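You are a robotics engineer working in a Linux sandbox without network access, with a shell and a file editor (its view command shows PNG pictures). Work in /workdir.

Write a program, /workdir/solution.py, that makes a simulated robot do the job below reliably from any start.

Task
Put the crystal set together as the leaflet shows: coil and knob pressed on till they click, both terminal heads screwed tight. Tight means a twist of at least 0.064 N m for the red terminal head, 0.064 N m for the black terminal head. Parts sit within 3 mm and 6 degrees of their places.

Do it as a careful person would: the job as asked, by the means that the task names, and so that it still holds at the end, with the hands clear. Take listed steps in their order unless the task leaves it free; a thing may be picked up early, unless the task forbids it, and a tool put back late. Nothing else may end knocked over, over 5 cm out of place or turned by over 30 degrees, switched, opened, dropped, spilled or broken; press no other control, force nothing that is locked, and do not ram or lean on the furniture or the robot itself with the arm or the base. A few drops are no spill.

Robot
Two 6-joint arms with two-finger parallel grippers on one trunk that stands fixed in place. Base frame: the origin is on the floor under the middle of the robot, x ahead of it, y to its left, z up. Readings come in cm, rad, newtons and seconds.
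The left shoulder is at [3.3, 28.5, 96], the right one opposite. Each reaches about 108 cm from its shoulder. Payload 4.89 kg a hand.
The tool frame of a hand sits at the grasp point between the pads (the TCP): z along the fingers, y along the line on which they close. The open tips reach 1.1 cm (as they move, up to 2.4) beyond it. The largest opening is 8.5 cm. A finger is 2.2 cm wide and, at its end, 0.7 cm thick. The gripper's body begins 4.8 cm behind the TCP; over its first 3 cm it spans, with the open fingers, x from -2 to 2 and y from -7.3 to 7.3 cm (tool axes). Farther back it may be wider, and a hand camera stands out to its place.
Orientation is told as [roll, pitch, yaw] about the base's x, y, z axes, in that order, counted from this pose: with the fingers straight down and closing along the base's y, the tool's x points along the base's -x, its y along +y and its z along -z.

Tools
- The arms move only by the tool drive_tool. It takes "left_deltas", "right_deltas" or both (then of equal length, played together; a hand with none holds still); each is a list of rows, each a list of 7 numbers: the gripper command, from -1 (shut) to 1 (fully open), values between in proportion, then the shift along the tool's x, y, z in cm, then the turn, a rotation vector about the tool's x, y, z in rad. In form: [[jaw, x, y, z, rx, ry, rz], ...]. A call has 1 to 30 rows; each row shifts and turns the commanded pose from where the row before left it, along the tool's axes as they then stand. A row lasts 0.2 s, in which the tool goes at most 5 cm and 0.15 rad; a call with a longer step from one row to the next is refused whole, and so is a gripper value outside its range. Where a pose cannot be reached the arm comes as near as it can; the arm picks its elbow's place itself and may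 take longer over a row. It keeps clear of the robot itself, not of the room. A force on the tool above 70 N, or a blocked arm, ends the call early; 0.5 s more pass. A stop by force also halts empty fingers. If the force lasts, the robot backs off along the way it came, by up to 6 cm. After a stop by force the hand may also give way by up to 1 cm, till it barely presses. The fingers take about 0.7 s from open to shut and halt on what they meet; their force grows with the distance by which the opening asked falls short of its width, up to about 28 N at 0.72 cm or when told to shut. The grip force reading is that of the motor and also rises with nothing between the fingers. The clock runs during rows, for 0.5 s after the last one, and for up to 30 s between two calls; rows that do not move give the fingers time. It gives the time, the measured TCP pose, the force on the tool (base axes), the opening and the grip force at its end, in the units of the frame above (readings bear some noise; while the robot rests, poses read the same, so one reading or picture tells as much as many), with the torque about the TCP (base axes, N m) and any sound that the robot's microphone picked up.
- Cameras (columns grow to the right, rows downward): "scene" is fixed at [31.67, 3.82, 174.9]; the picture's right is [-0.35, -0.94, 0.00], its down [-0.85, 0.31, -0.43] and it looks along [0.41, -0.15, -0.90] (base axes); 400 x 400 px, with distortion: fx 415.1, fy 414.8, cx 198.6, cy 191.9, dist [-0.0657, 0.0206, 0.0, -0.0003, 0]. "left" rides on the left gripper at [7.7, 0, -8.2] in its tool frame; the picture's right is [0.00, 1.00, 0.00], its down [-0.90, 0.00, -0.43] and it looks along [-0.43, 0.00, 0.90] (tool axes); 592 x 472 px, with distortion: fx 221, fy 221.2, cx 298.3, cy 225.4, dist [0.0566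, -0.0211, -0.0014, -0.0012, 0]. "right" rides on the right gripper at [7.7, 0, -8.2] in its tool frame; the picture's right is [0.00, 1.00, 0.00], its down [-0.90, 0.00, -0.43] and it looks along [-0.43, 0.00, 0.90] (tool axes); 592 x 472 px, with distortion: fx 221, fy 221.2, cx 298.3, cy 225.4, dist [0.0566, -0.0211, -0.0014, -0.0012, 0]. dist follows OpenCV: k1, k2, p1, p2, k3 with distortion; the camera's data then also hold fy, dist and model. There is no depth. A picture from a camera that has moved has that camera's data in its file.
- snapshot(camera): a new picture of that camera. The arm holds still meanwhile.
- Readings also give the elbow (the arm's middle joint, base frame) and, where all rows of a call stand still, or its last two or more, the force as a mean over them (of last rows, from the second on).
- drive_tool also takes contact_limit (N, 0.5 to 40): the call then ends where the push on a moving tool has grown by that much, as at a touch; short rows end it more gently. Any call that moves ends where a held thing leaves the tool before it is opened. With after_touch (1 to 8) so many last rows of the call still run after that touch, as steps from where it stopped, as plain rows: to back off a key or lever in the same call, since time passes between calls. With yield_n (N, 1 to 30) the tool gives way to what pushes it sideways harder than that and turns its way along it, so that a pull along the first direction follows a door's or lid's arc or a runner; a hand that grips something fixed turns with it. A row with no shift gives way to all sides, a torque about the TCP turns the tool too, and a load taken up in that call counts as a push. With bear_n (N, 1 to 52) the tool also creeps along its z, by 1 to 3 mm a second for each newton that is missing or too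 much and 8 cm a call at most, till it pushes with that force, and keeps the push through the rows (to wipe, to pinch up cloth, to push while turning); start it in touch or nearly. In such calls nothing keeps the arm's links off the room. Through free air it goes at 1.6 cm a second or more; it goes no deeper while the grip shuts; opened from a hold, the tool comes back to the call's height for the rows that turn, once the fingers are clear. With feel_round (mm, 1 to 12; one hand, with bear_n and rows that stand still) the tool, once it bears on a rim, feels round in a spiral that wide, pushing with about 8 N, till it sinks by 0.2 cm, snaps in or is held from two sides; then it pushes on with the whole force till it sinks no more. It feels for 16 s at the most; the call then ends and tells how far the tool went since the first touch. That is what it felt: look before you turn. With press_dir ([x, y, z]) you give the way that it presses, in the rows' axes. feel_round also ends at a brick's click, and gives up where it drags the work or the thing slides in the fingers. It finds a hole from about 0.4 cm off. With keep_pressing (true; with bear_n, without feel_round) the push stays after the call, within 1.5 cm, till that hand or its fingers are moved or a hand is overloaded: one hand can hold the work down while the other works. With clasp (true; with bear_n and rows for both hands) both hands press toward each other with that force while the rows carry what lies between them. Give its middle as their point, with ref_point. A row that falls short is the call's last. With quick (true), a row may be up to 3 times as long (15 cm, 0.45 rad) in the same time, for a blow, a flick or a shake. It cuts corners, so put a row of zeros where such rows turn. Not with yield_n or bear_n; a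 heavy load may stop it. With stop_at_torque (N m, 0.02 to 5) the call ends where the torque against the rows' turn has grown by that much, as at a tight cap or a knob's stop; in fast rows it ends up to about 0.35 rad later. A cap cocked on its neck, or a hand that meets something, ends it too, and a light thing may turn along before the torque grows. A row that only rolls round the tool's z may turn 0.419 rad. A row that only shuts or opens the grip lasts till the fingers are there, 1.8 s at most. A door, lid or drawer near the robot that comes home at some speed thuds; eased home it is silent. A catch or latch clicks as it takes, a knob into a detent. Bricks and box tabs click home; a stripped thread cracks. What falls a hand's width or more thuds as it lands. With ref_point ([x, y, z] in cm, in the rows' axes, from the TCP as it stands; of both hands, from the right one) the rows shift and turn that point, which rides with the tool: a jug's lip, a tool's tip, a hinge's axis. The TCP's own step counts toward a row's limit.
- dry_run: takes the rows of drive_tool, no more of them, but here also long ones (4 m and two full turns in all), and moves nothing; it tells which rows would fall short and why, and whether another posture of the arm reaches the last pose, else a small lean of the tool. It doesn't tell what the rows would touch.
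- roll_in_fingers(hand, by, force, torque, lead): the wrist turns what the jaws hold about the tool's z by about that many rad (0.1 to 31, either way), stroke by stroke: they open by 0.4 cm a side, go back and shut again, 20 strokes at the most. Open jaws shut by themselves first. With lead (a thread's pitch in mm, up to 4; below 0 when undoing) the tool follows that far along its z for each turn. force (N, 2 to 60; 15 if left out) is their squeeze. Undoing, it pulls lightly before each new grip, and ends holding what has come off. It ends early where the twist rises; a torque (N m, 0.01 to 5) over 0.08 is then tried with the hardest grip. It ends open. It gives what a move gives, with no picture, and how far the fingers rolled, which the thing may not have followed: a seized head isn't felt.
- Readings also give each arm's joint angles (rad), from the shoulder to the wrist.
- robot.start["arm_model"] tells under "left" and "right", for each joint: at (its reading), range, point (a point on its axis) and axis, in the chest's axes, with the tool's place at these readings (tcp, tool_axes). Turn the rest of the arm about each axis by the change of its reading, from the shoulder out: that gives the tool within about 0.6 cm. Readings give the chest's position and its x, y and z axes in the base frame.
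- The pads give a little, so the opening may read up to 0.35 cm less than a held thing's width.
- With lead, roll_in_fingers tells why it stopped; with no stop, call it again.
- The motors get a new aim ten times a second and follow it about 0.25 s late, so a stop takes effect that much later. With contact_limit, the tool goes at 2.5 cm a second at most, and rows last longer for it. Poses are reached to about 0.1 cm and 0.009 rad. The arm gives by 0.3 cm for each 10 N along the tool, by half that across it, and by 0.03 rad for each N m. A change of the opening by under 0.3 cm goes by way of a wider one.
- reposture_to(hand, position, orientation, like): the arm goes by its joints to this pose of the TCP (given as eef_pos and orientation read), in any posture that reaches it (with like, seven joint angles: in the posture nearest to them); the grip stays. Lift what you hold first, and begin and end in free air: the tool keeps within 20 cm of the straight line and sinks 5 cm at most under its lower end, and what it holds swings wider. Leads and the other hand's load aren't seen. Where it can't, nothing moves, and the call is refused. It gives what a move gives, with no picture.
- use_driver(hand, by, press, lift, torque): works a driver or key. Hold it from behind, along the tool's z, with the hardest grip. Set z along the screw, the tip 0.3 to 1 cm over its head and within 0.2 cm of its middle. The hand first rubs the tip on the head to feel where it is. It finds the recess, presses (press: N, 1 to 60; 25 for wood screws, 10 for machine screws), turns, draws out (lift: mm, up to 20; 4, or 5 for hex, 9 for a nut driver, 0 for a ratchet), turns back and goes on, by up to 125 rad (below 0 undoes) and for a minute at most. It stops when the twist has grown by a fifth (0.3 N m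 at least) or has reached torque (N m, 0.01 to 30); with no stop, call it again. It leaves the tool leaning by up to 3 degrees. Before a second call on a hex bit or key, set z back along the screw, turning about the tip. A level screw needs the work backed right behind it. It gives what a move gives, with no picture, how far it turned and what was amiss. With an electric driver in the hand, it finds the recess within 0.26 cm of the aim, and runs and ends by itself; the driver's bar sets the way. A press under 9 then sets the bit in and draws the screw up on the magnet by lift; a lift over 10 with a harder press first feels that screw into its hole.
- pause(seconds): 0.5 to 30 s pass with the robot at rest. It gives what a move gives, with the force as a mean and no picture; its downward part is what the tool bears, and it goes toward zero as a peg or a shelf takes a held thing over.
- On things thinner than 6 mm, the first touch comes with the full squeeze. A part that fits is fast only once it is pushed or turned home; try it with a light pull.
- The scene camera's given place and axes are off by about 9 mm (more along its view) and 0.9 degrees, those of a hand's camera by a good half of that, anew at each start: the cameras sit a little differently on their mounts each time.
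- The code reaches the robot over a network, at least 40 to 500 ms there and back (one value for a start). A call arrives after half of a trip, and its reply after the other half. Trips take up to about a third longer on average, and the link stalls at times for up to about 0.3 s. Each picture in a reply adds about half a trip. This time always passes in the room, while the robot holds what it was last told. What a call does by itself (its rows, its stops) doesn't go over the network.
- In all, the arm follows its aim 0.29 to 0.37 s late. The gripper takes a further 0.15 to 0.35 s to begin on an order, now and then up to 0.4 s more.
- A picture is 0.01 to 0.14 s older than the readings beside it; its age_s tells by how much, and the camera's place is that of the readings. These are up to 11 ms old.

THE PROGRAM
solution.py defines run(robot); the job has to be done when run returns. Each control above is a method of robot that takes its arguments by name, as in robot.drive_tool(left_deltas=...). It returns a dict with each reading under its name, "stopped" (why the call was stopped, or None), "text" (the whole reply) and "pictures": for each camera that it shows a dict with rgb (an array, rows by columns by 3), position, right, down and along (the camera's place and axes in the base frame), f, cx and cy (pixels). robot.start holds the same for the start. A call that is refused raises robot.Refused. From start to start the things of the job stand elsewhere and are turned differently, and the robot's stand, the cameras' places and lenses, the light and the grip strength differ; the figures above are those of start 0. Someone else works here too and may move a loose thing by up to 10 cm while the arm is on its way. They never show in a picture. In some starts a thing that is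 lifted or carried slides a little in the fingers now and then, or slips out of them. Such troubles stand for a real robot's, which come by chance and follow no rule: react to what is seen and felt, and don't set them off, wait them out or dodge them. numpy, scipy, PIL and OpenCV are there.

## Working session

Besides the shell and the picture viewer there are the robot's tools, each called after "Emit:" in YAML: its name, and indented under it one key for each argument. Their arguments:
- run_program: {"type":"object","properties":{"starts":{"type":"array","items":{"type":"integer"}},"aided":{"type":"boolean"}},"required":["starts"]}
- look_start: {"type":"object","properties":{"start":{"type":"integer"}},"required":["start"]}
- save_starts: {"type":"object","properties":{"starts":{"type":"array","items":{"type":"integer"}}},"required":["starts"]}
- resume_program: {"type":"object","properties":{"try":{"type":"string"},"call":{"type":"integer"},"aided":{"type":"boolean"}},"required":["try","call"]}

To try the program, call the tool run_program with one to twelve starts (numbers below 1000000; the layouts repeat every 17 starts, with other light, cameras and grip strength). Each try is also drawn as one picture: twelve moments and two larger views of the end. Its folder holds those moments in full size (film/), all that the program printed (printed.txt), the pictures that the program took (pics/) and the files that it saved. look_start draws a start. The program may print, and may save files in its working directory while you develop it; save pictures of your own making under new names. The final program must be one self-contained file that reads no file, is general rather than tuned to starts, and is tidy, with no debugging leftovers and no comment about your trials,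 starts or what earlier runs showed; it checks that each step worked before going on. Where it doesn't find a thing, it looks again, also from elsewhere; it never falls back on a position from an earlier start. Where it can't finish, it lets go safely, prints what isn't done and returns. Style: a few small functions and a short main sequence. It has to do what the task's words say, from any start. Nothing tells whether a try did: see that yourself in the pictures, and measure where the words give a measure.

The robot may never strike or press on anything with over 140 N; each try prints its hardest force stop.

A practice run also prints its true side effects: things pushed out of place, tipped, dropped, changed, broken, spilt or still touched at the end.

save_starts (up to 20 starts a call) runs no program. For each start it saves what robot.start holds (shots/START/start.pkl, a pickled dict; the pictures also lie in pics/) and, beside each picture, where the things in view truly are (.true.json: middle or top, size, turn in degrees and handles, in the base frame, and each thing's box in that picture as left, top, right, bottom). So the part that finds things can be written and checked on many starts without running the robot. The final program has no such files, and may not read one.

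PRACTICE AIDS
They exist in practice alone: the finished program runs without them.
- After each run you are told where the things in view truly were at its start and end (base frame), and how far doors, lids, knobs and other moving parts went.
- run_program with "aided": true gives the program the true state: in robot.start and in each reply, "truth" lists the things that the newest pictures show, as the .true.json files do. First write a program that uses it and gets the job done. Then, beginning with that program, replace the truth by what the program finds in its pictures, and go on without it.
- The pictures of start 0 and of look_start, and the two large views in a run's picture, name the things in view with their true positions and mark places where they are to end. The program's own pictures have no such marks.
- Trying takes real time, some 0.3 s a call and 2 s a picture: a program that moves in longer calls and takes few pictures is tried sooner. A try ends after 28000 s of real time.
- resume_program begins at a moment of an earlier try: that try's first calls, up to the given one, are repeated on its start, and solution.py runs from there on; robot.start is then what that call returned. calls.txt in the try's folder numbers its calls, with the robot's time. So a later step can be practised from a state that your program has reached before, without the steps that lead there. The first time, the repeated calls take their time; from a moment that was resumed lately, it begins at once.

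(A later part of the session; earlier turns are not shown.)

View /workdir/my/v.png

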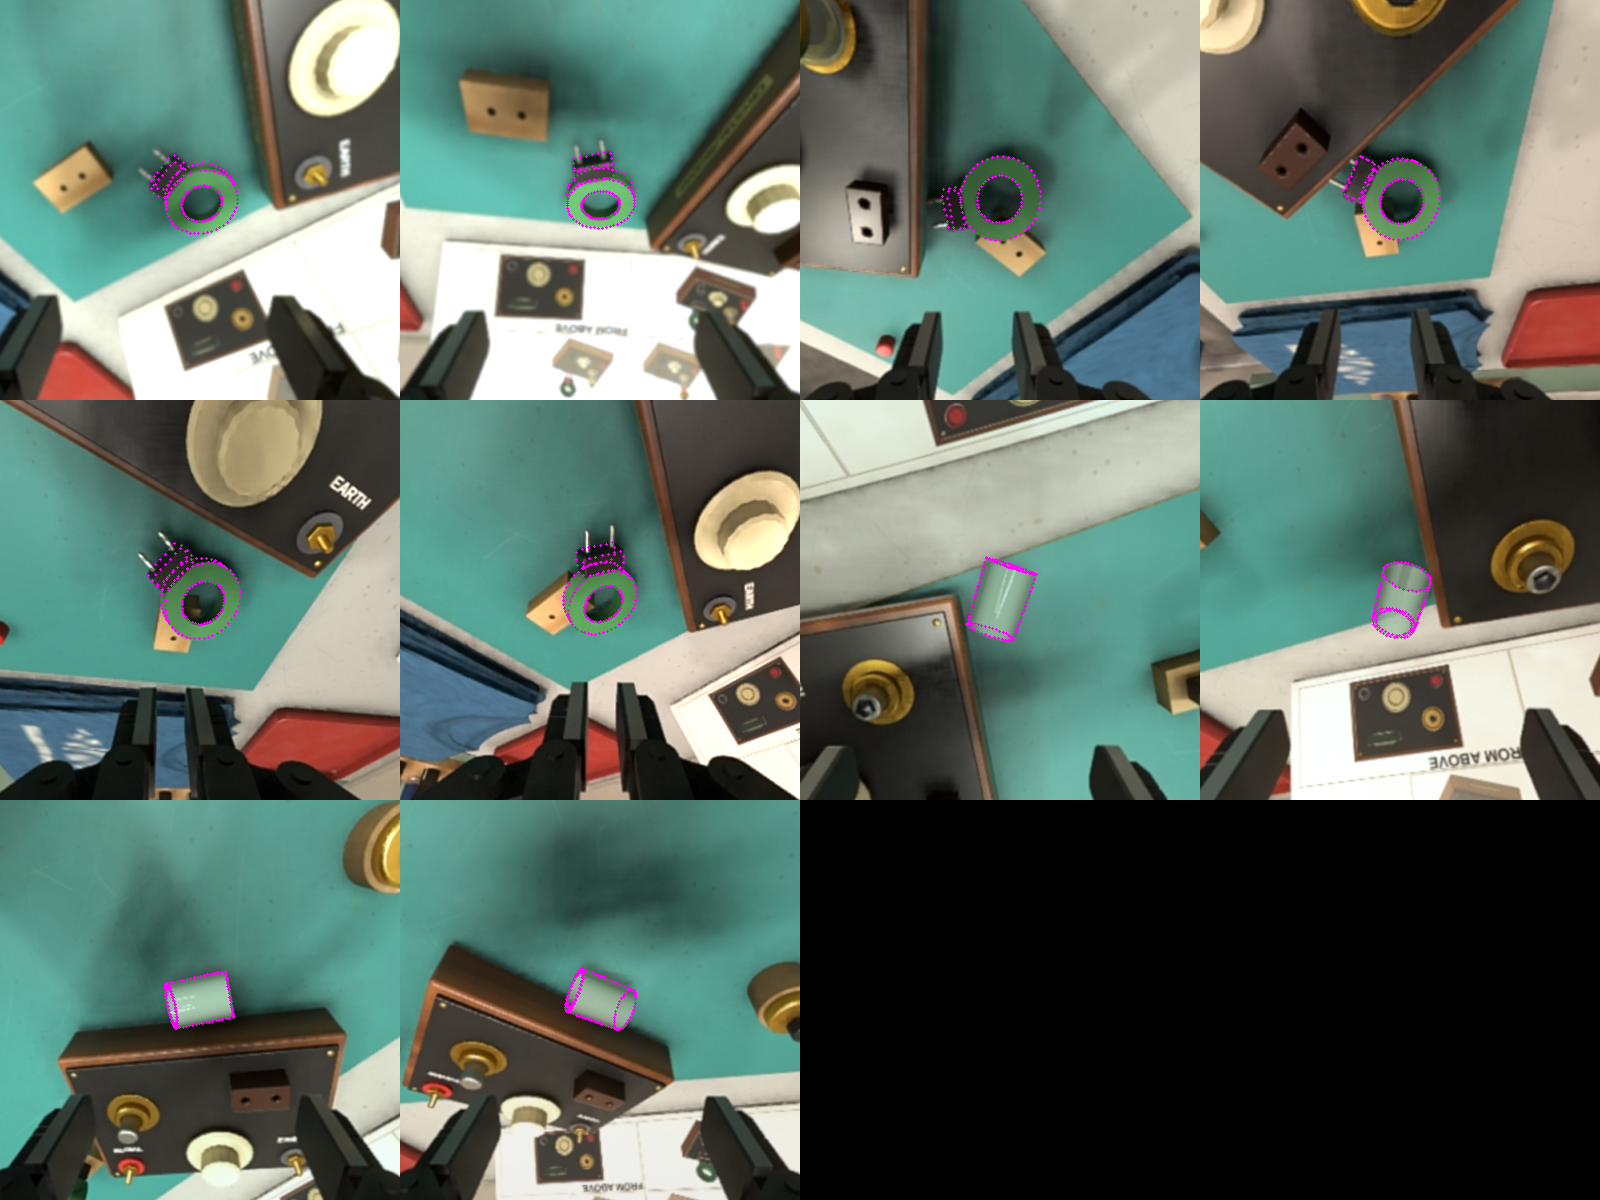

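```bash
cd /workdir; ls my; wc -l my/{motion,cam,edges,kit,find,room,plan,cell,job}.py; cat my/build.sh; ls runs | tail -5
```

```text
ba0.py
ba1.py
bak1
bak2
bak3
build.sh
cal.pkl
cal8.npy
cal8b.npy
cam.py
cases
cases.pkl
cases.py
cell.py
cupcheck.py
cups.pkl
data.py
dev.py
e1.py
e2.py
e3.py
e4.py
e5.py
e6.py
e7.py
e8.py
ed.py
edges.py
empty.pkl
ends.py
epilogue.py
fcases
fcases.py
find.py
fl
job.py
kit.py
last.py
leaf.png
lg
lib0.py
m1.py
mock.py
mont.py
motion.py
plan.py
reach.py
rec.py
room.py
scenes.png
sh
stress.py
stuck.pkl
t10.py
t11.py
t12.py
t13.py
t14.py
t15.py
t16.py
t17.py
t18.py
t19.py
t2.py
t20.py
t21.py
t22.py
t23.py
t24.py
t25.py
t26.py
t28.py
t29.py
t3.py
t30.py
t31.py
t32.py
t4.py
t5.py
t6.py
t7.py
t8.py
t9.py
t_plan.py
t_survey.py
truth.py
v.png
v2.png
vis0.py
  218 my/motion.py
  103 my/cam.py
  123 my/edges.py
   56 my/kit.py
  240 my/find.py
   97 my/room.py
  131 my/plan.py
  252 my/cell.py
  289 my/job.py
 1509 total
#!/bin/sh
cd /workdir/my
cat motion.py cam.py edges.py kit.py find.py room.py plan.py cell.py job.py > ../solution.py
[ -n "$1" ] && cat epilogue.py >> ../solution.py
[ "$1" = stress ] && cat stress.py >> ../solution.py
python3 -m py_compile ../solution.py; rm -rf ../__pycache__; wc -l ../solution.py
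024_start224
024_start227
024_start229
024_start232
024_start235
```

```bash
cd /workdir; cat my/plan.py my/room.py
```

```text
# ---------------------------------------------------------------- choosing grips

HOVER, OPENING, SLOW_TURN = 3.2, 1.2, 0.7
LEANS = (0.0, 0.2, 0.4, 0.55, 0.7, -0.2, -0.4, -0.6, -0.8, -0.95)

Grip = namedtuple("Grip", "cost tool width")
Move = namedtuple("Move", "cost side grip turned goal")


def grip_at(cost, height, R, width, beyond_axis=0.0, across=0.0):
    """A grip, in the part's frame, whose finger tips end that far beyond a point of the part's axis."""
    return Grip(cost, Pose(UP * height - R @ [across, 0, tip_length(width) - beyond_axis], R), width)


def round_grips(part):
    """Grips on a round part; the longer the line along which the pads touch it, the better."""
    low, high = part.band
    for lean, across, lift in product(LEANS, (0.55, 0.0, -0.4), (0.2, 0.5, 1.1, 1.5)):
        slant = abs(math.sin(lean))
        height = low + lift + (1.1 - across) * slant
        touch = min(high - height, (1.1 + across) / max(slant, 0.3))
        if touch > 0.35 and (lean or not across):
            yield grip_at(3 / touch, height, tool_axes(0, lean), part.width, across=across * np.sign(lean))


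def coil_grips():
    """Grips on the faces of the coil's top or across its ring; one that lies flat is taken with the pads' corners."""
    centre = COIL_SHAPE.frame.p[2]
    for lean in LEANS:
        yield grip_at(0.0, 8.15, tool_axes(0, lean), COIL.width, beyond_axis=2.0)
        for roll, deep in product((0.0, 0.25, -0.25, 0.5, -0.5), (1.2, 0.0)):
            yield grip_at(4.0 - 3 * deep, centre, tool_axes(np.pi / 2, lean, roll), RING_WIDTH, beyond_axis=deep)
        corner = (0.45 * math.cos(lean) - 1.1) * np.sign(lean)
        yield grip_at(6.0, centre, tool_axes(np.pi / 2, lean), RING_WIDTH, 0.45 * abs(math.sin(lean)), corner)


def grips(part):
    """Grips from the side of the part's top, the best first."""
    return sorted(coil_grips() if part is COIL else round_grips(part), key=itemgetter(0))


def laying_grips(part):
    """Grips from the side or from the foot, with which a part can only be laid down."""
    if part is COIL:
        return [grip_at(2.0, COIL_SHAPE.frame.p[2], tool_axes(np.pi / 2, np.pi / 2), RING_WIDTH, beyond_axis=0.45)]
    if part in BRIMMED:
        return [grip_at(2.0, part.rim[1], tool_axes(0, lean), 2 * part.rim[0], beyond_axis=0.6) for lean in TURNS]
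    flip, deep = Pose(UP * part.height, turn("x", np.pi)), 0.3 * part.width
    crosswise = [grip_at(2.0, np.mean(part.band), tool_axes(0, lean), part.width, deep)
                 for lean in (np.pi / 2, 1.2, -1.2, 1.9)]
    lengthwise = [grip_at(5.0, part.height / 2, tool_axes(0, np.pi / 2) @ turn("z", quarter), part.height, deep, across)
                  for quarter, across in product((np.pi / 2, -np.pi / 2), (0.0, 0.5, -0.5))]
    return crosswise + [grip._replace(tool=flip @ grip.tool) for grip in grips(part)] + lengthwise


def turns(part):
    """The turns about its axis that leave a part as it is."""
    return (0.0, np.pi) if part is COIL else TURNS


def effort(side, tool, width, blocks):
    """How awkward it is to come down to this tool pose and work the fingers there; infinite if it cannot be done."""
    if tool.tilt < 1.8 or not reaches(side, tool.shifted(UP * HOVER)):
        return np.inf
    arm, room = posture(side, tool), clearances(side, tool, width + OPENING, blocks)
    if room.min() < 0 or clearances(side, tool, width, blocks).min() < 0:
        return np.inf
    strain = 3 * (1 + tool.R[2, 2]) + 0.1 * abs(arm.wrist_angle) + 0.3 * max(arm.length - 77, 0)
    return strain + np.exp(-room / 0.5).sum() + 1.5 * hidden(tool.apply(2 * UP), tool.shifted(UP * HOVER), blocks)


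def best_move(part, source, goals, ways, hands, blocks):
    """The easiest move to one of the goals with one of the ways to grip, or None. hands gives the cost of each."""
    best = Move(np.inf, None, None, None, None)
    for grip, side in product(ways, hands):
        cost = grip.cost + hands[side]
        if cost < best.cost:
            taking, turned = min((effort(side, source.turned(angle) @ grip.tool, grip.width, blocks), angle)
                                 for angle in turns(part))
            if cost + taking < best.cost:
                putting, goal = best_goal(side, grip, goals, blocks)
                best = min(best, Move(cost + taking + putting, side, grip, turned, goal), key=itemgetter(0))
    return best if best.side else None


def best_goal(side, grip, goals, blocks):
    return min(((effort(side, goal @ grip.tool, grip.width, blocks), goal) for goal in goals), key=itemgetter(0))


def free_spots(part, near, board, blocks):
    """Three free spots of the board that both hands reach well."""
    spots = board.apply(grid(np.arange(-22, 23, 4.0), np.arange(-11.5, 10, 3.5), BOARD_Z).reshape(-1, 3))
    room = distances(spots, [one for one in blocks if one.top > BOARD_Z]).min(1) - part.rim[0]
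    stretch = np.max([np.linalg.norm(spots - shoulder, axis=1) for shoulder in SHOULDER.values()], 0)
    merit = np.minimum(room, 6) - 0.15 * stretch.clip(88) - 0.05 * np.linalg.norm(spots - near, axis=1)
    return spots[np.argsort(-merit)[:3]]


def standing_goals(part, spots):
    return [resting(part, spot, BOARD_Z, turn("z", yaw)) for spot, yaw in product(spots, TURNS)]


def lying_goals(part, tilt, spots, onward, ways, hands, blocks):
    """Poses with this tilt; if there are any, only those from which one of the ways to grip leads to an onward goal."""
    leaning = turn("x" if part is COIL else "y", tilt)
    poses = [resting(part, spot, BOARD_Z, turn("z", yaw) @ leaning) for spot, yaw in product(spots, TURNS)]
    usable = [(side, grip) for side, grip in product(hands, ways)
              if any(effort(side, goal @ grip.tool, grip.width, blocks) < 6 for goal in onward)]
    handy = [pose for pose in poses if any(effort(side, pose.turned(t) @ grip.tool, grip.width, blocks) < 6
                                           for (side, grip), t in product(usable, (0, np.pi)))]
    return [pose.turned(t) for pose, t in product(handy or poses, (0, np.pi))]


def best_strokes(head, pose, hands, blocks):
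    """The hand, grip and range of angles with which a terminal head is turned in the longest strokes."""
    options = []
    angles = np.arange(0, 4 * np.pi, np.pi / 24)
    for side, lean in product(hands, LEANS[:5]):
        grip = next(grip for grip in grips(head) if np.allclose(grip.tool.R, tool_axes(0, lean)))
        tools = [pose.turned(angle) @ grip.tool for angle in angles[:48]]
        free = [reaches(side, tool) and clearances(side, tool, grip.width + OPENING, blocks).min() > 0.4
                for tool in tools]
        for run_of_angles, in ndimage.find_objects(ndimage.label(free * 2)[0]):
            low, high = angles[run_of_angles][[0, -1]]
            if high - low > SLOW_TURN:
                options.append(((high - low - 0.3) * (1 - 0.2 * hands[side] - 0.5 * lean), side, grip, low, high))
    if not options:
        raise Trouble(f"no hand can turn the {head.name}")
    return max(options, key=itemgetter(0))[1:]


# ---------------------------------------------------------------- keeping clear

Block = namedtuple("Block", "x y yaw half_x half_y top radius")


def block(frame, x, y, half_x, half_y, top, radius=0.0):
    """An upright box with rounded corners that reaches down to the floor."""
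    return Block(*frame.apply([x, y, 0])[:2], frame.yaw, half_x, half_y, top, radius)


def surroundings(board):
    """Table, board and holders, and room left for whatever stands behind the board and at its ends."""
    blocks = [block(board, 0, 0, 90, 90, TABLE_Z), block(board, 0, 0, *BOARD_HALF, BOARD_Z),
              block(board, *CAP.holder[:2], 0, 0, 77.7, 1.9), block(board, *COIL.holder[:2], 3.0, 1.3, 77.0)]
    blocks += [block(board, 0, y + 30, 90, 30, top) for y, top in ((18.5, 80), (22, 87), (26, 94), (30, 101))]
    return blocks + [block(board, x, 10, 30, 33, top) for x, top in ((-59.7, 79.5), (-66, 90), (59.2, 79))]


def base_blocks(base):
    studs = ((SEAT, 79.9, 1.9), (SEAT, 80.6, 1.15), (SHAFT, 81.3, 0.6), (RED_POST, 80.0, 1.1), (RED_POST, 81.5, 0.3),
             (BLACK_POST, 80.0, 1.1), (BLACK_POST, 81.5, 0.3))
    return [block(base, 0, 0, *BASE_HALF, PANEL_Z), block(base, *SOCKET, 1.8, 1.0, 81.4),
            *(block(base, *spot, 0, 0, top, radius) for spot, top, radius in studs)]


def part_block(part, pose):
    frame = Pose(middle(part, pose) * [1, 1, 0], turn("z", pose.yaw))
    half_x, half_y, top = abs((frame.inverse() @ pose).apply(body(part))).max(0)
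    radius = min(half_x, half_y) if pose.tilt < 0.1 else 0.0
    return block(frame, 0, 0, half_x - radius, half_y - radius, top, radius)


def distances(points, blocks):
    """Distance of each point (rows) from each block (columns)."""
    x, y, yaw, half_x, half_y, top, radius = np.transpose(blocks)
    dx, dy, dz = points[:, :1] - x, points[:, 1:2] - y, points[:, 2:] - top
    u = abs(dx * np.cos(yaw) + dy * np.sin(yaw)) - half_x
    v = abs(dy * np.cos(yaw) - dx * np.sin(yaw)) - half_y
    beside = np.hypot(u.clip(0), v.clip(0)) + np.maximum(u, v).clip(None, 0) - radius
    return np.hypot(beside.clip(0), dz.clip(0)) + np.maximum(beside, dz).clip(None, 0)


@lru_cache
def hand_shape(gap):
    """Points on the gripper and its camera in tool axes, each with the room that it must keep."""
    tip, half = tip_length(gap), gap / 2
    finger = [(half + y, tip - z) for y, z in ((0, 0), (0.7, 0), (1.35, 0.7), (0, 2), (1.35, 2))]
    links = [(half + 1.4, tip - 3.8), *np.linspace((half + 3.3, tip - 4.2), (7.4, -6.5), 4)]
    palm = [(0, -4.8), (1.5, -4.8), (3, -4.8), (4.5, -4.8), (7.4, -7.8), (7.4, -9)]
    camera_and_motor = [(6.7, -8.9), (8.6, -8.1), (10.2, -10.8), (-3.2, -8), (-5.6, -8)]
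    outlines = (finger, 1.1, 0.05), (links, 1.6, 0.5), (palm, 2.0, 0.6)
    points = [(x * width, y, z, room) for outline, width, room in outlines for y, z in outline for x in (-1, 0, 1)]
    points += [(x, y, z, 0.8) for x, z in camera_and_motor for y in (0, 2)]
    points += [(0, 0, z, 4.7) for z in (-12, -16, -20)]
    return np.unique(np.vstack([points, np.multiply(points, [1, -1, 1, 1])]), axis=0)


def clearances(side, tool, gap, blocks, load=()):
    """The room that hand, wrist and load (points in tool axes) have to spare at each block."""
    shape = hand_shape(gap)
    points = np.vstack([tool.apply(np.vstack([shape[:, :3], *load])), posture(side, tool).housings])
    margins = np.r_[shape[:, 3], np.zeros(len(load)), 7, 7, 7]
    return (distances(points, blocks) - margins[:, None]).min(0)


def route(side, start, goal, gap, blocks, load=()):
    """Poses that lead up, across and down, no higher than needed."""
    for level in np.arange(min(start.p[2], goal.p[2], 111), 112, 1.5):
        ends = [within_reach(side, pose.shifted(UP * max(level - pose.p[2], 0))) for pose in (start, goal)]
        across = sweep(side, *ends, step=1.5)
        if all(clearances(side, pose, gap, blocks, load).min() > 1.5 for pose in [ends[0]] + across):
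            break
    legs = zip([start] + ends, ends + [goal])
    return [pose for a, b in legs if np.abs(a.step_to(b)).max() > 1e-4 for pose in sweep(side, a, b)] + [goal]


def hidden(target, tool, blocks):
    """Whether something stands between the hand's camera and the target."""
    sight = target + np.arange(3.0, 14)[:, None] * unit(tool.apply(HAND_CAMERA.p) - target)
    return distances(sight, blocks).min() < 1.2


def viewpoint(side, target, yaw, slant, distance, gap, blocks):
    """A tool pose from which the hand's camera sees the target, from near that yaw, lean and distance."""
    options = []
    for turned, lean in product(np.arange(-3, 3.1, 0.3), np.arange(-0.45, 0.65, 0.15)):
        R = tool_axes(yaw + turned, lean)
        wanted = Pose(target - R @ (HAND_CAMERA.p + distance * unit(np.array([-0.3, 0, 1]))), R)
        tool = within_reach(side, wanted)
        if abs(posture(side, tool).wrist_angle) < WRIST_RANGE and clearances(side, tool, gap, blocks).min() > 1.5:
            cost = abs(turned) + 1.5 * abs(lean - slant) + 0.2 * np.linalg.norm(tool.p - wanted.p)
            options.append((cost + 1.5 * hidden(target, tool, blocks), tool))
    if not options:
        raise Trouble("there is no room to look")
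    return min(options, key=itemgetter(0))[1]
```

```bash
cd /workdir; cat my/job.py
```

```text
# ---------------------------------------------------------------- handling parts

SETTLING = np.array([0.12, 0.08, 0.12, 0.01, 0.05, 0.01])


def plan(cell, part):
    """The move that takes the part home, or else one that stands it on a free spot, or lays it there, or None."""
    source, hands, blocks = cell.loose[part], cell.hands, cell.blocks(part)
    spots = free_spots(part, source.p, cell.board, blocks)
    goals, ways = [cell.home(part).turned(t) for t in turns(part)], grips(part)
    move = (source.tilt < 0.08 or part.holder) and best_move(part, source, goals, ways, hands, blocks)
    if not move and not part.holder:
        goals = standing_goals(part, spots)
        move = best_move(part, source, goals, ways, hands, blocks)
    for tilt in part.rests:
        if not move and source.tilt > tilt - 0.6:
            goals, ways = lying_goals(part, tilt, spots, goals, ways, hands, blocks), laying_grips(part)
            move = best_move(part, source, goals, ways, hands, blocks)
    return move


def check_held(cell, part, width):
    if abs(cell.arm.gap - width) > 0.3:
        cell.held = None
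        raise Trouble(f"the {part.name} is not in the hand")


def confirm(cell, part):
    """A last look at the part from over it, unless something hides it."""
    if not hidden(middle(part, cell.loose[part]), cell.arm.tool, cell.blocks(part)):
        edges, colour, cell.loose[part] = resight(cell, part, cell.loose[part], [cell.snapshot()])
        if edges < (0.3 if colour > 0.3 else PART_SURE):
            raise Trouble(f"the {part.name} has been moved")


def grasp(cell, part, move):
    """Closes the fingers on the part and notes how it sits between them."""
    arm, grip = cell.arm, move.grip
    cell.loose[part] = cell.loose[part].turned(move.turned)
    cell.travel((cell.loose[part] @ grip.tool).shifted(UP * HOVER), grip.width + OPENING)
    confirm(cell, part)
    tool = cell.loose[part] @ grip.tool
    if arm.go(tool.shifted(UP * 1.0), step=1.0, contact_limit=8) or arm.go(tool, step=0.5, still=1, contact_limit=8):
        raise Trouble(f"something is in the way of the {part.name}")
    landed = tool.step_to(arm.tool) * [1, 0, 1, 0, 0, 0]
    arm.set_gap(0)
    cell.held, cell.grip = part, grip._replace(tool=grip.tool.stepped(landed))
    cell.secured.discard(part)
    check_held(cell, part, grip.width)
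    view = cell.snapshot()
    cell.sitting = fit(part.shape, cell.grip.tool.inverse(), [view.within(view.tool)], SETTLING, FINELY)


def notice_slide(cell, view):
    """Corrects the grip if the view shows that the part has slid down between the pads; the tall coil also swings."""
    down, swings = view.tool.R.T @ -UP, cell.held is COIL
    pads = Pose([0, 0, 1.4], turn("y", math.atan2(down[0], down[2])))
    shape, views = cell.held.shape.placed(pads.inverse() @ cell.sitting), [view.within(view.tool @ pads)]
    guesses = [Pose(UP * drop, turn("y", swings * drop * swing)) for drop in (0, 0.4, 0.8) for swing in (0, -0.2, 0.2)]
    slides = [fit(shape, guess, views, [0.03, 0.02, 0.4, 0, 0.05 * swings, 0], FINELY) for guess in guesses]
    score, slide = max(((support(shape, slide, views), slide) for slide in slides), key=itemgetter(0))
    if slide.p[2] > 0.15 and score > support(shape, guesses[0], views) + 0.08:
        slide = pads @ slide @ pads.inverse()
        cell.grip, cell.sitting = cell.grip._replace(tool=cell.grip.tool @ slide.inverse()), slide @ cell.sitting


def carry(cell, goal):
    """Brings the held part over its goal and looks how it sits in the fingers. Returns that view."""
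    cell.arm.rise(HOVER)
    cell.travel((goal @ cell.grip.tool).shifted(UP * HOVER))
    check_held(cell, cell.held, cell.grip.width)
    view = cell.snapshot()
    notice_slide(cell, view)
    return view


def lower(cell, goal, depth=0.0):
    """Lowers the held part till it bears, feeling round if it stops on a rim. Returns how far it is left too high."""
    arm, tool = cell.arm, goal @ cell.grip.tool
    above = tool.shifted(UP * (depth + 0.4))
    if not arm.go(above, step=1.0, still=1, contact_limit=8):
        arm.go(above, still=1)
        arm.go(tool, step=0.15, still=1, touching=True, contact_limit=6)
    arm.press(5, [arm.aim] * 8)
    if depth and arm.tool.p[2] - tool.p[2] > depth - 0.35:
        arm.press(8, [arm.aim] * 2, feel_round=5)
    return arm.tool.p[2] - tool.p[2]


def release(cell, pose):
    part = cell.held
    cell.arm.set_gap(cell.grip.width + OPENING)
    cell.held, cell.loose[part] = None, pose
    cell.arm.rise(HOVER)


def set_down(cell, goal):
    carry(cell, goal)
    lower(cell, goal, cell.held.depth if cell.held.holder and goal.tilt < 0.1 else 0.0)
    release(cell, goal)


def insert(cell, goal):
    """Puts the held part into its place on the base and presses it on if it has to click."""
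    arm, part = cell.arm, cell.held
    on_base = cell.base.inverse() @ goal
    refit_base(cell, [carry(cell, goal)])
    goal, arm.clicks = cell.base @ on_base, 0
    if lower(cell, goal, part.depth) > part.depth - 0.3 and not arm.clicks:
        raise Trouble(f"the {part.name} does not find its seat")
    check_held(cell, part, cell.grip.width)
    if part.click_force:
        press_home(cell)
    elif part not in HEADS:
        cell.secured.add(part)
    release(cell, goal)


def press_home(cell):
    """Presses the held part on; if it does not click, once more and harder, with a slight rocking."""
    arm, part = cell.arm, cell.held
    arm.press(part.click_force, [arm.aim] * 10)
    if not arm.clicks:
        rocking = [arm.aim.shifted(shift) for shift in ring(0.2, 0)[:, :3]]
        arm.press(1.3 * part.click_force, 2 * rocking + [arm.aim] * 5)
    if arm.clicks:
        cell.secured.add(part)
    arm.press(2, [arm.aim] * 8)


def press_again(cell):
    """Sets the held part straight, which sits in its place but has not clicked, and presses it on."""
    arm, homes = cell.arm, [cell.home(cell.held).turned(angle) for angle in turns(cell.held)]
    goal = min(homes, key=lambda home: abs(wrap(home.yaw - cell.held_pose.yaw)))
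    tool, arm.clicks = goal @ cell.grip.tool, 0
    arm.press(4, line(arm.aim, Pose([*tool.p[:2], arm.aim.p[2]], tool.R), step=0.1))
    press_home(cell)
    release(cell, goal)


def let_go(cell):
    """Frees the hand after trouble: a part that it still holds is put back where it was taken from."""
    arm = cell.arm
    if cell.held and abs(arm.gap - cell.grip.width) < 0.3:
        return set_down(cell, cell.loose[cell.held])
    cell.held = None
    arm.set_gap(max(arm.gap_asked, min(arm.gap + OPENING, FULL_GAP)))
    arm.rise(HOVER)


# ---------------------------------------------------------------- the terminal heads

TIGHT = 0.11    # N m; the 0.064 asked for, with a margin for the noise of the readings


def angles_between(start, end, step):
    return np.linspace(start, end, math.ceil(abs(end - start) / step) + 1)


def stroke(cell, head, hold, start, end, step):
    """Turns the head with a light grip, as far as it runs freely. Returns whether the twist rose."""
    cell.arm.set_gap(head.width - 0.32)
    check_held(cell, head, head.width)
    return cell.arm.drive([hold(a) for a in angles_between(start, end, step)], touching=True, stop_at_torque=0.07)


def tighten(cell, head, hold, start):
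    """Turns the head in small steps with a firm grip. Returns whether the twist measured has become enough."""
    arm, twists = cell.arm, [0.0]
    arm.set_gap(head.width - 0.7)
    for angle in angles_between(start, start - SLOW_TURN, 0.05)[1:]:
        arm.drive([hold(angle)], touching=True)
        twists.append(arm.twist(cell.home(head).p))
        if np.mean(twists[-2:]) > TIGHT:
            return True
    return False


def screw_tight(cell, head):
    """Runs the head down its post stroke by stroke, then tightens it."""
    side, grip, low, high = best_strokes(head, Pose(cell.home(head, screwed=True).p), cell.hands, cell.blocks(head))
    use_hand(cell, side)
    arm, angle, step = cell.arm, (low + high) / 2, 0.39 if grip.tool.R[2, 2] < -0.999 else 0.14

    def hold(at):
        return Pose(cell.home(head, screwed=True).p).turned(at) @ grip.tool

    cell.travel(within_reach(side, hold(angle).shifted(UP * HOVER)), grip.width + OPENING)
    refit_base(cell, [cell.snapshot()])
    if arm.go(hold(angle), step=1.0, contact_limit=8):
        raise Trouble(f"something is in the way of the {head.name}")
    free_strokes, resists = math.ceil(THREAD_TURN / (high - low)), False
    for count in range(1, free_strokes + 8):
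        arm.drive([hold(a) for a in angles_between(angle, high, step)])
        arm.go(hold(high))
        if resists and tighten(cell, head, hold, high):
            cell.secured.add(head)
            arm.set_gap(grip.width + OPENING)
            return arm.rise(HOVER)
        resists = stroke(cell, head, hold, high - SLOW_TURN * resists, low, step) or count >= free_strokes
        angle = (low + high) / 2 + wrap((arm.tool @ grip.tool.inverse()).yaw - (low + high) / 2)
        arm.set_gap(grip.width + OPENING)
    raise Trouble(f"the {head.name} does not get tight")


# ---------------------------------------------------------------- the job

ATTEMPTS = 16


def move_on(cell, part, placed):
    """Takes the part to its place, or to where that is easier."""
    move = plan(cell, part)
    if not move:
        raise Trouble(f"no hand can take the {part.name}")
    use_hand(cell, move.side)
    grasp(cell, part, move)
    if placed and part.click_force:
        press_again(cell)
    elif np.isclose(move.goal.p[2], part.home[2]):
        insert(cell, move.goal)
    else:
        set_down(cell, move.goal)


def advance(cell, part):
    """Looks at a part and takes the next step for it. Returns whether it was felt and is seen to be done."""
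    if part not in cell.loose:
        survey(cell)
    move = not at_home(cell, part, cell.loose[part]) and plan(cell, part)
    use_hand(cell, move.side if move else cell.arm.side)
    examine(cell, part)
    placed = at_home(cell, part, cell.loose[part])
    if placed and part in cell.secured:
        return True
    if placed and part in HEADS:
        screw_tight(cell, part)
    else:
        move_on(cell, part, placed)
    return False


def put_on(cell, part):
    troubled = False
    for _ in range(ATTEMPTS):
        try:
            if troubled:
                let_go(cell)
                cell.forget(part)
                troubled = False
            if advance(cell, part):
                cell.fitted.append(part)
                del cell.loose[part]
                return
        except Trouble as trouble:
            print(f"Trying again: {trouble}.")
            troubled = True
    raise Trouble(f"the {part.name} could not be put on")


def look_over(cell):
    """Looks at the whole set. Returns the parts that no longer show in their places; the cup is hidden by then."""
    views = sight_base(cell)
    doubtful = [part for part in cell.fitted
                if part is not CUP and resight(cell, part, cell.home(part), views)[0] < 0.3]
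    for part in doubtful:
        cell.fitted.remove(part)
        cell.loose[part] = cell.home(part)
    return doubtful


def run(robot):
    cell = Cell(robot)
    try:
        get_bearings(cell)
        for part in LEAFLET_ORDER:
            put_on(cell, part)
        for part in look_over(cell):
            put_on(cell, part)
        print("The crystal set is put together.")
    except Trouble as trouble:
        missing = [part.name for part in LEAFLET_ORDER if part not in cell.fitted]
        print(f"Stopped: {trouble}. Not done: {', '.join(missing) or 'the last check'}.")
        with suppress(Trouble):
            let_go(cell)
    with suppress(Trouble):
        cell.park()
```

```bash
cd /workdir; my/build.sh; grep -n -i -E "stress|debug|pickle|open\(|truth|imwrite" solution.py; cp -r my my_bak4 2>/dev/null; mv my_bak4 /tmp/my_bak4; cat my/cell.py
```

```text
1509 ../solution.py


# ---------------------------------------------------------------- the robot at the table

PARKED = {"left": Pose([35, 52, 112], FINGERS_DOWN), "right": Pose([35, -52, 112], FINGERS_DOWN)}


class Cell:
    """The robot and what it knows of the things on the table. One arm works, the other stays parked."""

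    def __init__(self, robot):
        self.robot = robot
        self.arms = {side: Arm(robot, side) for side in SHOULDER}
        self.arm = self.arms["right"]
        self.mounts = {camera: np.zeros(6) for camera in ("scene", *SHOULDER)}
        self.calibrated = set()
        self.board = self.base = None
        self.loose = {}         # the last known pose of each part that is not yet in its place
        self.secured = set()    # the parts that the hand has felt home: seated, clicked or screwed tight
        self.fitted = []        # those that were then seen in their places
        self.misses = []        # parts and the spots from which they could not be put on
        self.surveys, self.first_survey = 0, None
        self.held = self.grip = None
        self.sitting = None     # the held part's pose in tool axes, as the camera showed it

    def home(self, part, screwed=False):
        screwed = part in HEADS and (screwed or part in self.secured)
        return self.base @ Pose(part.home - UP * THREAD_LENGTH * screwed)

    def forget(self, part):
        """Gives up the part's pose, so that it is sought again."""
        if part in self.loose:
            self.misses.append((part, middle(part, self.loose.pop(part))))

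    def places(self, but=None):
        places = {**self.loose, **{part: self.home(part) for part in self.fitted}}
        return {part: pose for part, pose in places.items() if part not in (but, self.held)}

    def blocks(self, but=None):
        """What is in the hand's way; until the things are found, all the room that they may take."""
        if self.board is None:
            return [block(Pose([0, 0, 0]), 120, 0, 50, 99, 95.0)]
        if not self.loose and not self.fitted:
            coil = part_block(COIL, self.board @ Pose(COIL.holder))
            return surroundings(self.board) + [block(self.board, 0, 0, *BOARD_HALF, 82.0), coil]
        parts = [part_block(part, pose) for part, pose in self.places(but).items()]
        return surroundings(self.board) + base_blocks(self.base) + parts

    def cover(self, but=None):
        """The shapes that may hide something from the camera."""
        held = [(self.held.shape, self.held_pose)] if self.held else []
        return [(part.shape, pose) for part, pose in self.places(but).items()] + held

    @property
    def held_pose(self):
        return self.arm.tool @ self.grip.tool.inverse()

    @property
    def hands(self):
        """What it costs to use each hand. Where an arm is parked over the board, the other has no room to work."""
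        over = [side for side in SHOULDER if beyond(self.board, BOARD_HALF, PARKED[side].p) < 12]
        return {side: 0.0 if side == self.arm.side else 1.0 for side in over or SHOULDER}

    def heading(self, point):
        x, y, _ = point - SHOULDER[self.arm.side]
        return math.atan2(y, x)

    def travel(self, goal, gap=None, tolerance=1.5):
        """Takes the hand to the goal, high enough to pass over loose parts wherever they are."""
        arm = self.arm
        load = self.grip.tool.inverse().apply(body(self.held)) if self.held else ()
        blocks = self.blocks() + [block(Pose([0, 0, 0]), 0, 0, 199, 199, BOARD_Z + TUBE.height)]
        poses = route(arm.side, arm.aim, goal, gap or arm.gap_asked, blocks, load)
        if arm.drive(poses, gap):
            raise Trouble(arm.reply["stopped"])
        if np.linalg.norm(arm.tool.p - goal.p) > tolerance:
            raise Trouble("the arm did not get there")

    def park(self):
        self.travel(PARKED[self.arm.side])

    def snapshot(self):
        side = self.arm.side
        return View(self.robot.snapshot(camera=side)["pictures"][side], self.mounts[side], self.arm.gap)

    def look_from(self, tool):
        self.travel(tool, tolerance=15)
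        return self.snapshot()

    def look(self, target, yaw, distance, but=None, slant=0.0):
        arm = self.arm
        return self.look_from(viewpoint(arm.side, target, yaw, slant, distance, arm.gap_asked, self.blocks(but)))


# ---------------------------------------------------------------- looking

SURVEY = ((18, -11, 0.0), (0, -11, 0.0), (-18, -11, 0.0), (-18, 8, -0.8), (0, 8, 0.0), (18, 8, 0.8))
SEARCH_ORDER = (RED_HEAD, COIL, KNOB, CAP, BLACK_HEAD, CUP, TUBE)
BASE_SEEN, PART_SURE, PART_SEEN = 0.45, 0.55, 0.42

Survey = namedtuple("Survey", "side views base")


def get_bearings(cell):
    """Finds the board and parks both arms. If the board does not show at first, it looks again with the arms away."""
    views = [View(picture, cell.mounts[camera], None if camera == "scene" else FULL_GAP)
             for camera, picture in cell.robot.start["pictures"].items()]
    for side in SHOULDER:
        cell.arm = cell.arms[side]
        cell.park()
    views.append(View(cell.robot.snapshot(camera="scene")["pictures"]["scene"], cell.mounts["scene"]))
    cell.board = find_board(views)
    for y in (-35, 0, 25):
        if cell.board is None:
            cell.travel(Pose([60, y, 115], tool_axes(0, 0.5)))
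            views.append(cell.snapshot())
            cell.board = find_board(views)
    if cell.board is None:
        raise Trouble("the board is not to be seen")
    if cell.arm.side not in cell.hands:
        cell.park()
        cell.arm = cell.arms["left"]


def sight_base(cell, far_views=()):
    """Three close views fix the base's pose and, the first time, how this hand's camera is mounted."""
    centre, side = cell.base.p + UP * PANEL_Z, cell.arm.side
    views = [cell.look(centre, cell.heading(centre) + turned, far) for turned, far in ((1.4, 19), (0, 25), (-1.4, 19))]
    score, base, mount = fit_base(cell.base, [*views, *far_views], cell.cover(), float(side not in cell.calibrated))
    if score < BASE_SEEN:
        raise Trouble("the base is not where it was")
    cell.base, cell.mounts[side][:] = base, mount
    cell.calibrated.add(side)
    return views


def refit_base(cell, views):
    """Corrects the base's pose from close views."""
    base = fit(BASE, cell.base, views, SLIDING / 3, (6, 4, 3, 2, 1.5, 1.5), cell.cover())
    if support(BASE, base, views, cell.cover()) < BASE_SEEN - 0.1:
        raise Trouble("the base is not where it was")
    cell.base = base


def use_hand(cell, side):
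    if side != cell.arm.side:
        cell.park()
        cell.arm = cell.arms[side]
    if side not in cell.calibrated:
        sight_base(cell)


def floors(cell, spot):
    """The heights on which a thing may rest near this spot."""
    on_base, on_board = beyond(cell.base, BASE_HALF, spot), beyond(cell.board, BOARD_HALF, spot)
    levels = ((PANEL_Z, on_base < 0.5), (BOARD_Z, on_base > -0.5 and on_board < 1), (TABLE_Z, on_board > -1))
    return [height for height, possible in levels if possible]


def seats(cell, part):
    """The frames in which the part sits on the base or in its holder."""
    screwed = [cell.home(part, screwed=True)] if part in HEADS else []
    return [cell.home(part), *screwed] + ([cell.board @ Pose(part.holder)] if part.holder else [])


def footings(cell, part, spot):
    """The frames near this spot in which the part may stand."""
    return [seat for seat in seats(cell, part) if np.linalg.norm((seat.p - spot)[:2]) < 3] + [
        Pose([*spot[:2], floor], cell.board.R) for floor in floors(cell, spot)]


def overview(cell):
    """Views of the whole board: the first survey's once more, to see what has changed, and some from other sides."""
    first = cell.first_survey
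    cell.arm.rise(max(BOARD_Z + 16 - cell.arm.aim.p[2], 0))
    if first:
        use_hand(cell, first.side)
    cell.arm.set_gap(FULL_GAP)
    views = [cell.look_from(view.tool) for view in first.views] if first else []
    yaw = cell.board.yaw + np.pi / 2 + (0.0, -0.7, 0.7)[cell.surveys % 3]
    cell.surveys += 1
    return views + [cell.look(cell.board.apply([x, y, BOARD_Z]), yaw + turned, 26) for x, y, turned in SURVEY]


def survey(cell):
    """Looks over the whole board and finds the base and the loose parts."""
    views = overview(cell)
    base = find_base(views, cell.board)
    if base is None:
        raise Trouble("the base is not to be seen")
    cell.base = base
    sight_base(cell, nearest_views(views, base.p + UP * PANEL_Z, 2))
    cell.board = fit(BOARD, find_board(views) or cell.board, views, SLIDING, (6, 4, 3, 2))
    cell.loose = {part: pose for part, pose in cell.loose.items() if still_there(cell, part, pose, views)}
    for part in SEARCH_ORDER:
        if part not in cell.places():
            cell.loose[part] = likeliest_pose(cell, part, views)
    cell.first_survey = cell.first_survey or Survey(cell.arm.side, views, cell.base)


def resight(cell, part, pose, views):
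    """How well the views bear out the part's edges and its colour close to this pose, and its pose there."""
    cover = cell.cover(part)
    pose = fit(part.shape, pose, views, SLIDING * [0.2, 0.2, 0, 0, 0, 0], FINELY, cover)
    return support(part.shape, pose, views, cover), colour_share(part, pose, views), pose


def still_there(cell, part, pose, views):
    edges, colour, _ = resight(cell, part, pose, nearest_views(views, pose.p))
    return edges > PART_SEEN - 0.08 and colour > 0.4


def likeliest_pose(cell, part, views):
    """Where the part most likely is, as if it stood there. Only a close look tells whether it has fallen over."""
    taken = [part_block(other, pose) for other, pose in cell.places().items()]
    area, options = SearchArea(cell.board, cell.base), []
    for merit, spot in area.spots(part, views, cell.first_survey, taken, seats(cell, part)):
        close_views = nearest_views(views, spot + UP * BOARD_Z)
        score, pose = standing_pose(part, footings(cell, part, spot), close_views, cell.cover())
        misses = sum(other is part and np.linalg.norm((spot - missed)[:2]) < 2 for other, missed in cell.misses)
        pose = pose if score > PART_SEEN else pose.shifted((spot - pose.p) * [1, 1, 0])
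        options.append((merit + 4 * score ** 3 - 0.3 * misses, pose))
    return max(options, key=itemgetter(0))[1]


def at_home(cell, part, pose):
    """Whether this pose is the part's place. One that a click or a tight thread holds need only be seen near it."""
    x, y, z = middle(part, pose) - middle(part, cell.home(part))
    held_fast = part.click_force or part in HEADS and part in cell.secured
    shift, tilt = (0.9, 0.2) if held_fast else (0.3, 0.1)
    return math.hypot(x, y, max(z, 0)) < shift and pose.tilt < tilt


def examine(cell, part):
    """Looks closely at a part from two sides, or from five if it does not plainly stand upright."""
    spot = middle(part, cell.loose[part])
    heading = cell.heading(spot) + (0.0, 0.5, -0.5)[len(cell.misses) % 3]
    views = [cell.look(spot, heading + turned, 19, part) for turned in (-0.7, 0.8)]
    if beyond(cell.base, BASE_HALF, spot) < 0:
        refit_base(cell, views)
    frames, cover = footings(cell, part, spot), cell.cover(part)
    score, pose = standing_pose(part, frames, views, cover)
    tested_by_hand = at_home(cell, part, pose) and (part in HEADS or part.click_force and part in cell.secured)
    if score < (PART_SEEN if tested_by_hand else PART_SURE):
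        views += [cell.look(spot, heading + turned, 20, part, slant=0.45) for turned in (2.2, 0.0, -2.2)]
        fallen_score, fallen = fallen_pose(part, spot, floors(cell, spot), views, cover, cell.loose[part])
        score, pose = standing_pose(part, frames, views, cover)
        if fallen_score > score + 0.05 and not upturned(part, fallen, views):
            score, pose = fallen_score, fallen
    if score + 0.04 * at_home(cell, part, pose) < PART_SEEN or colour_share(part, pose, views) < 0.3:
        raise Trouble(f"the {part.name} is not where it was expected")
    cell.loose[part] = pose
```

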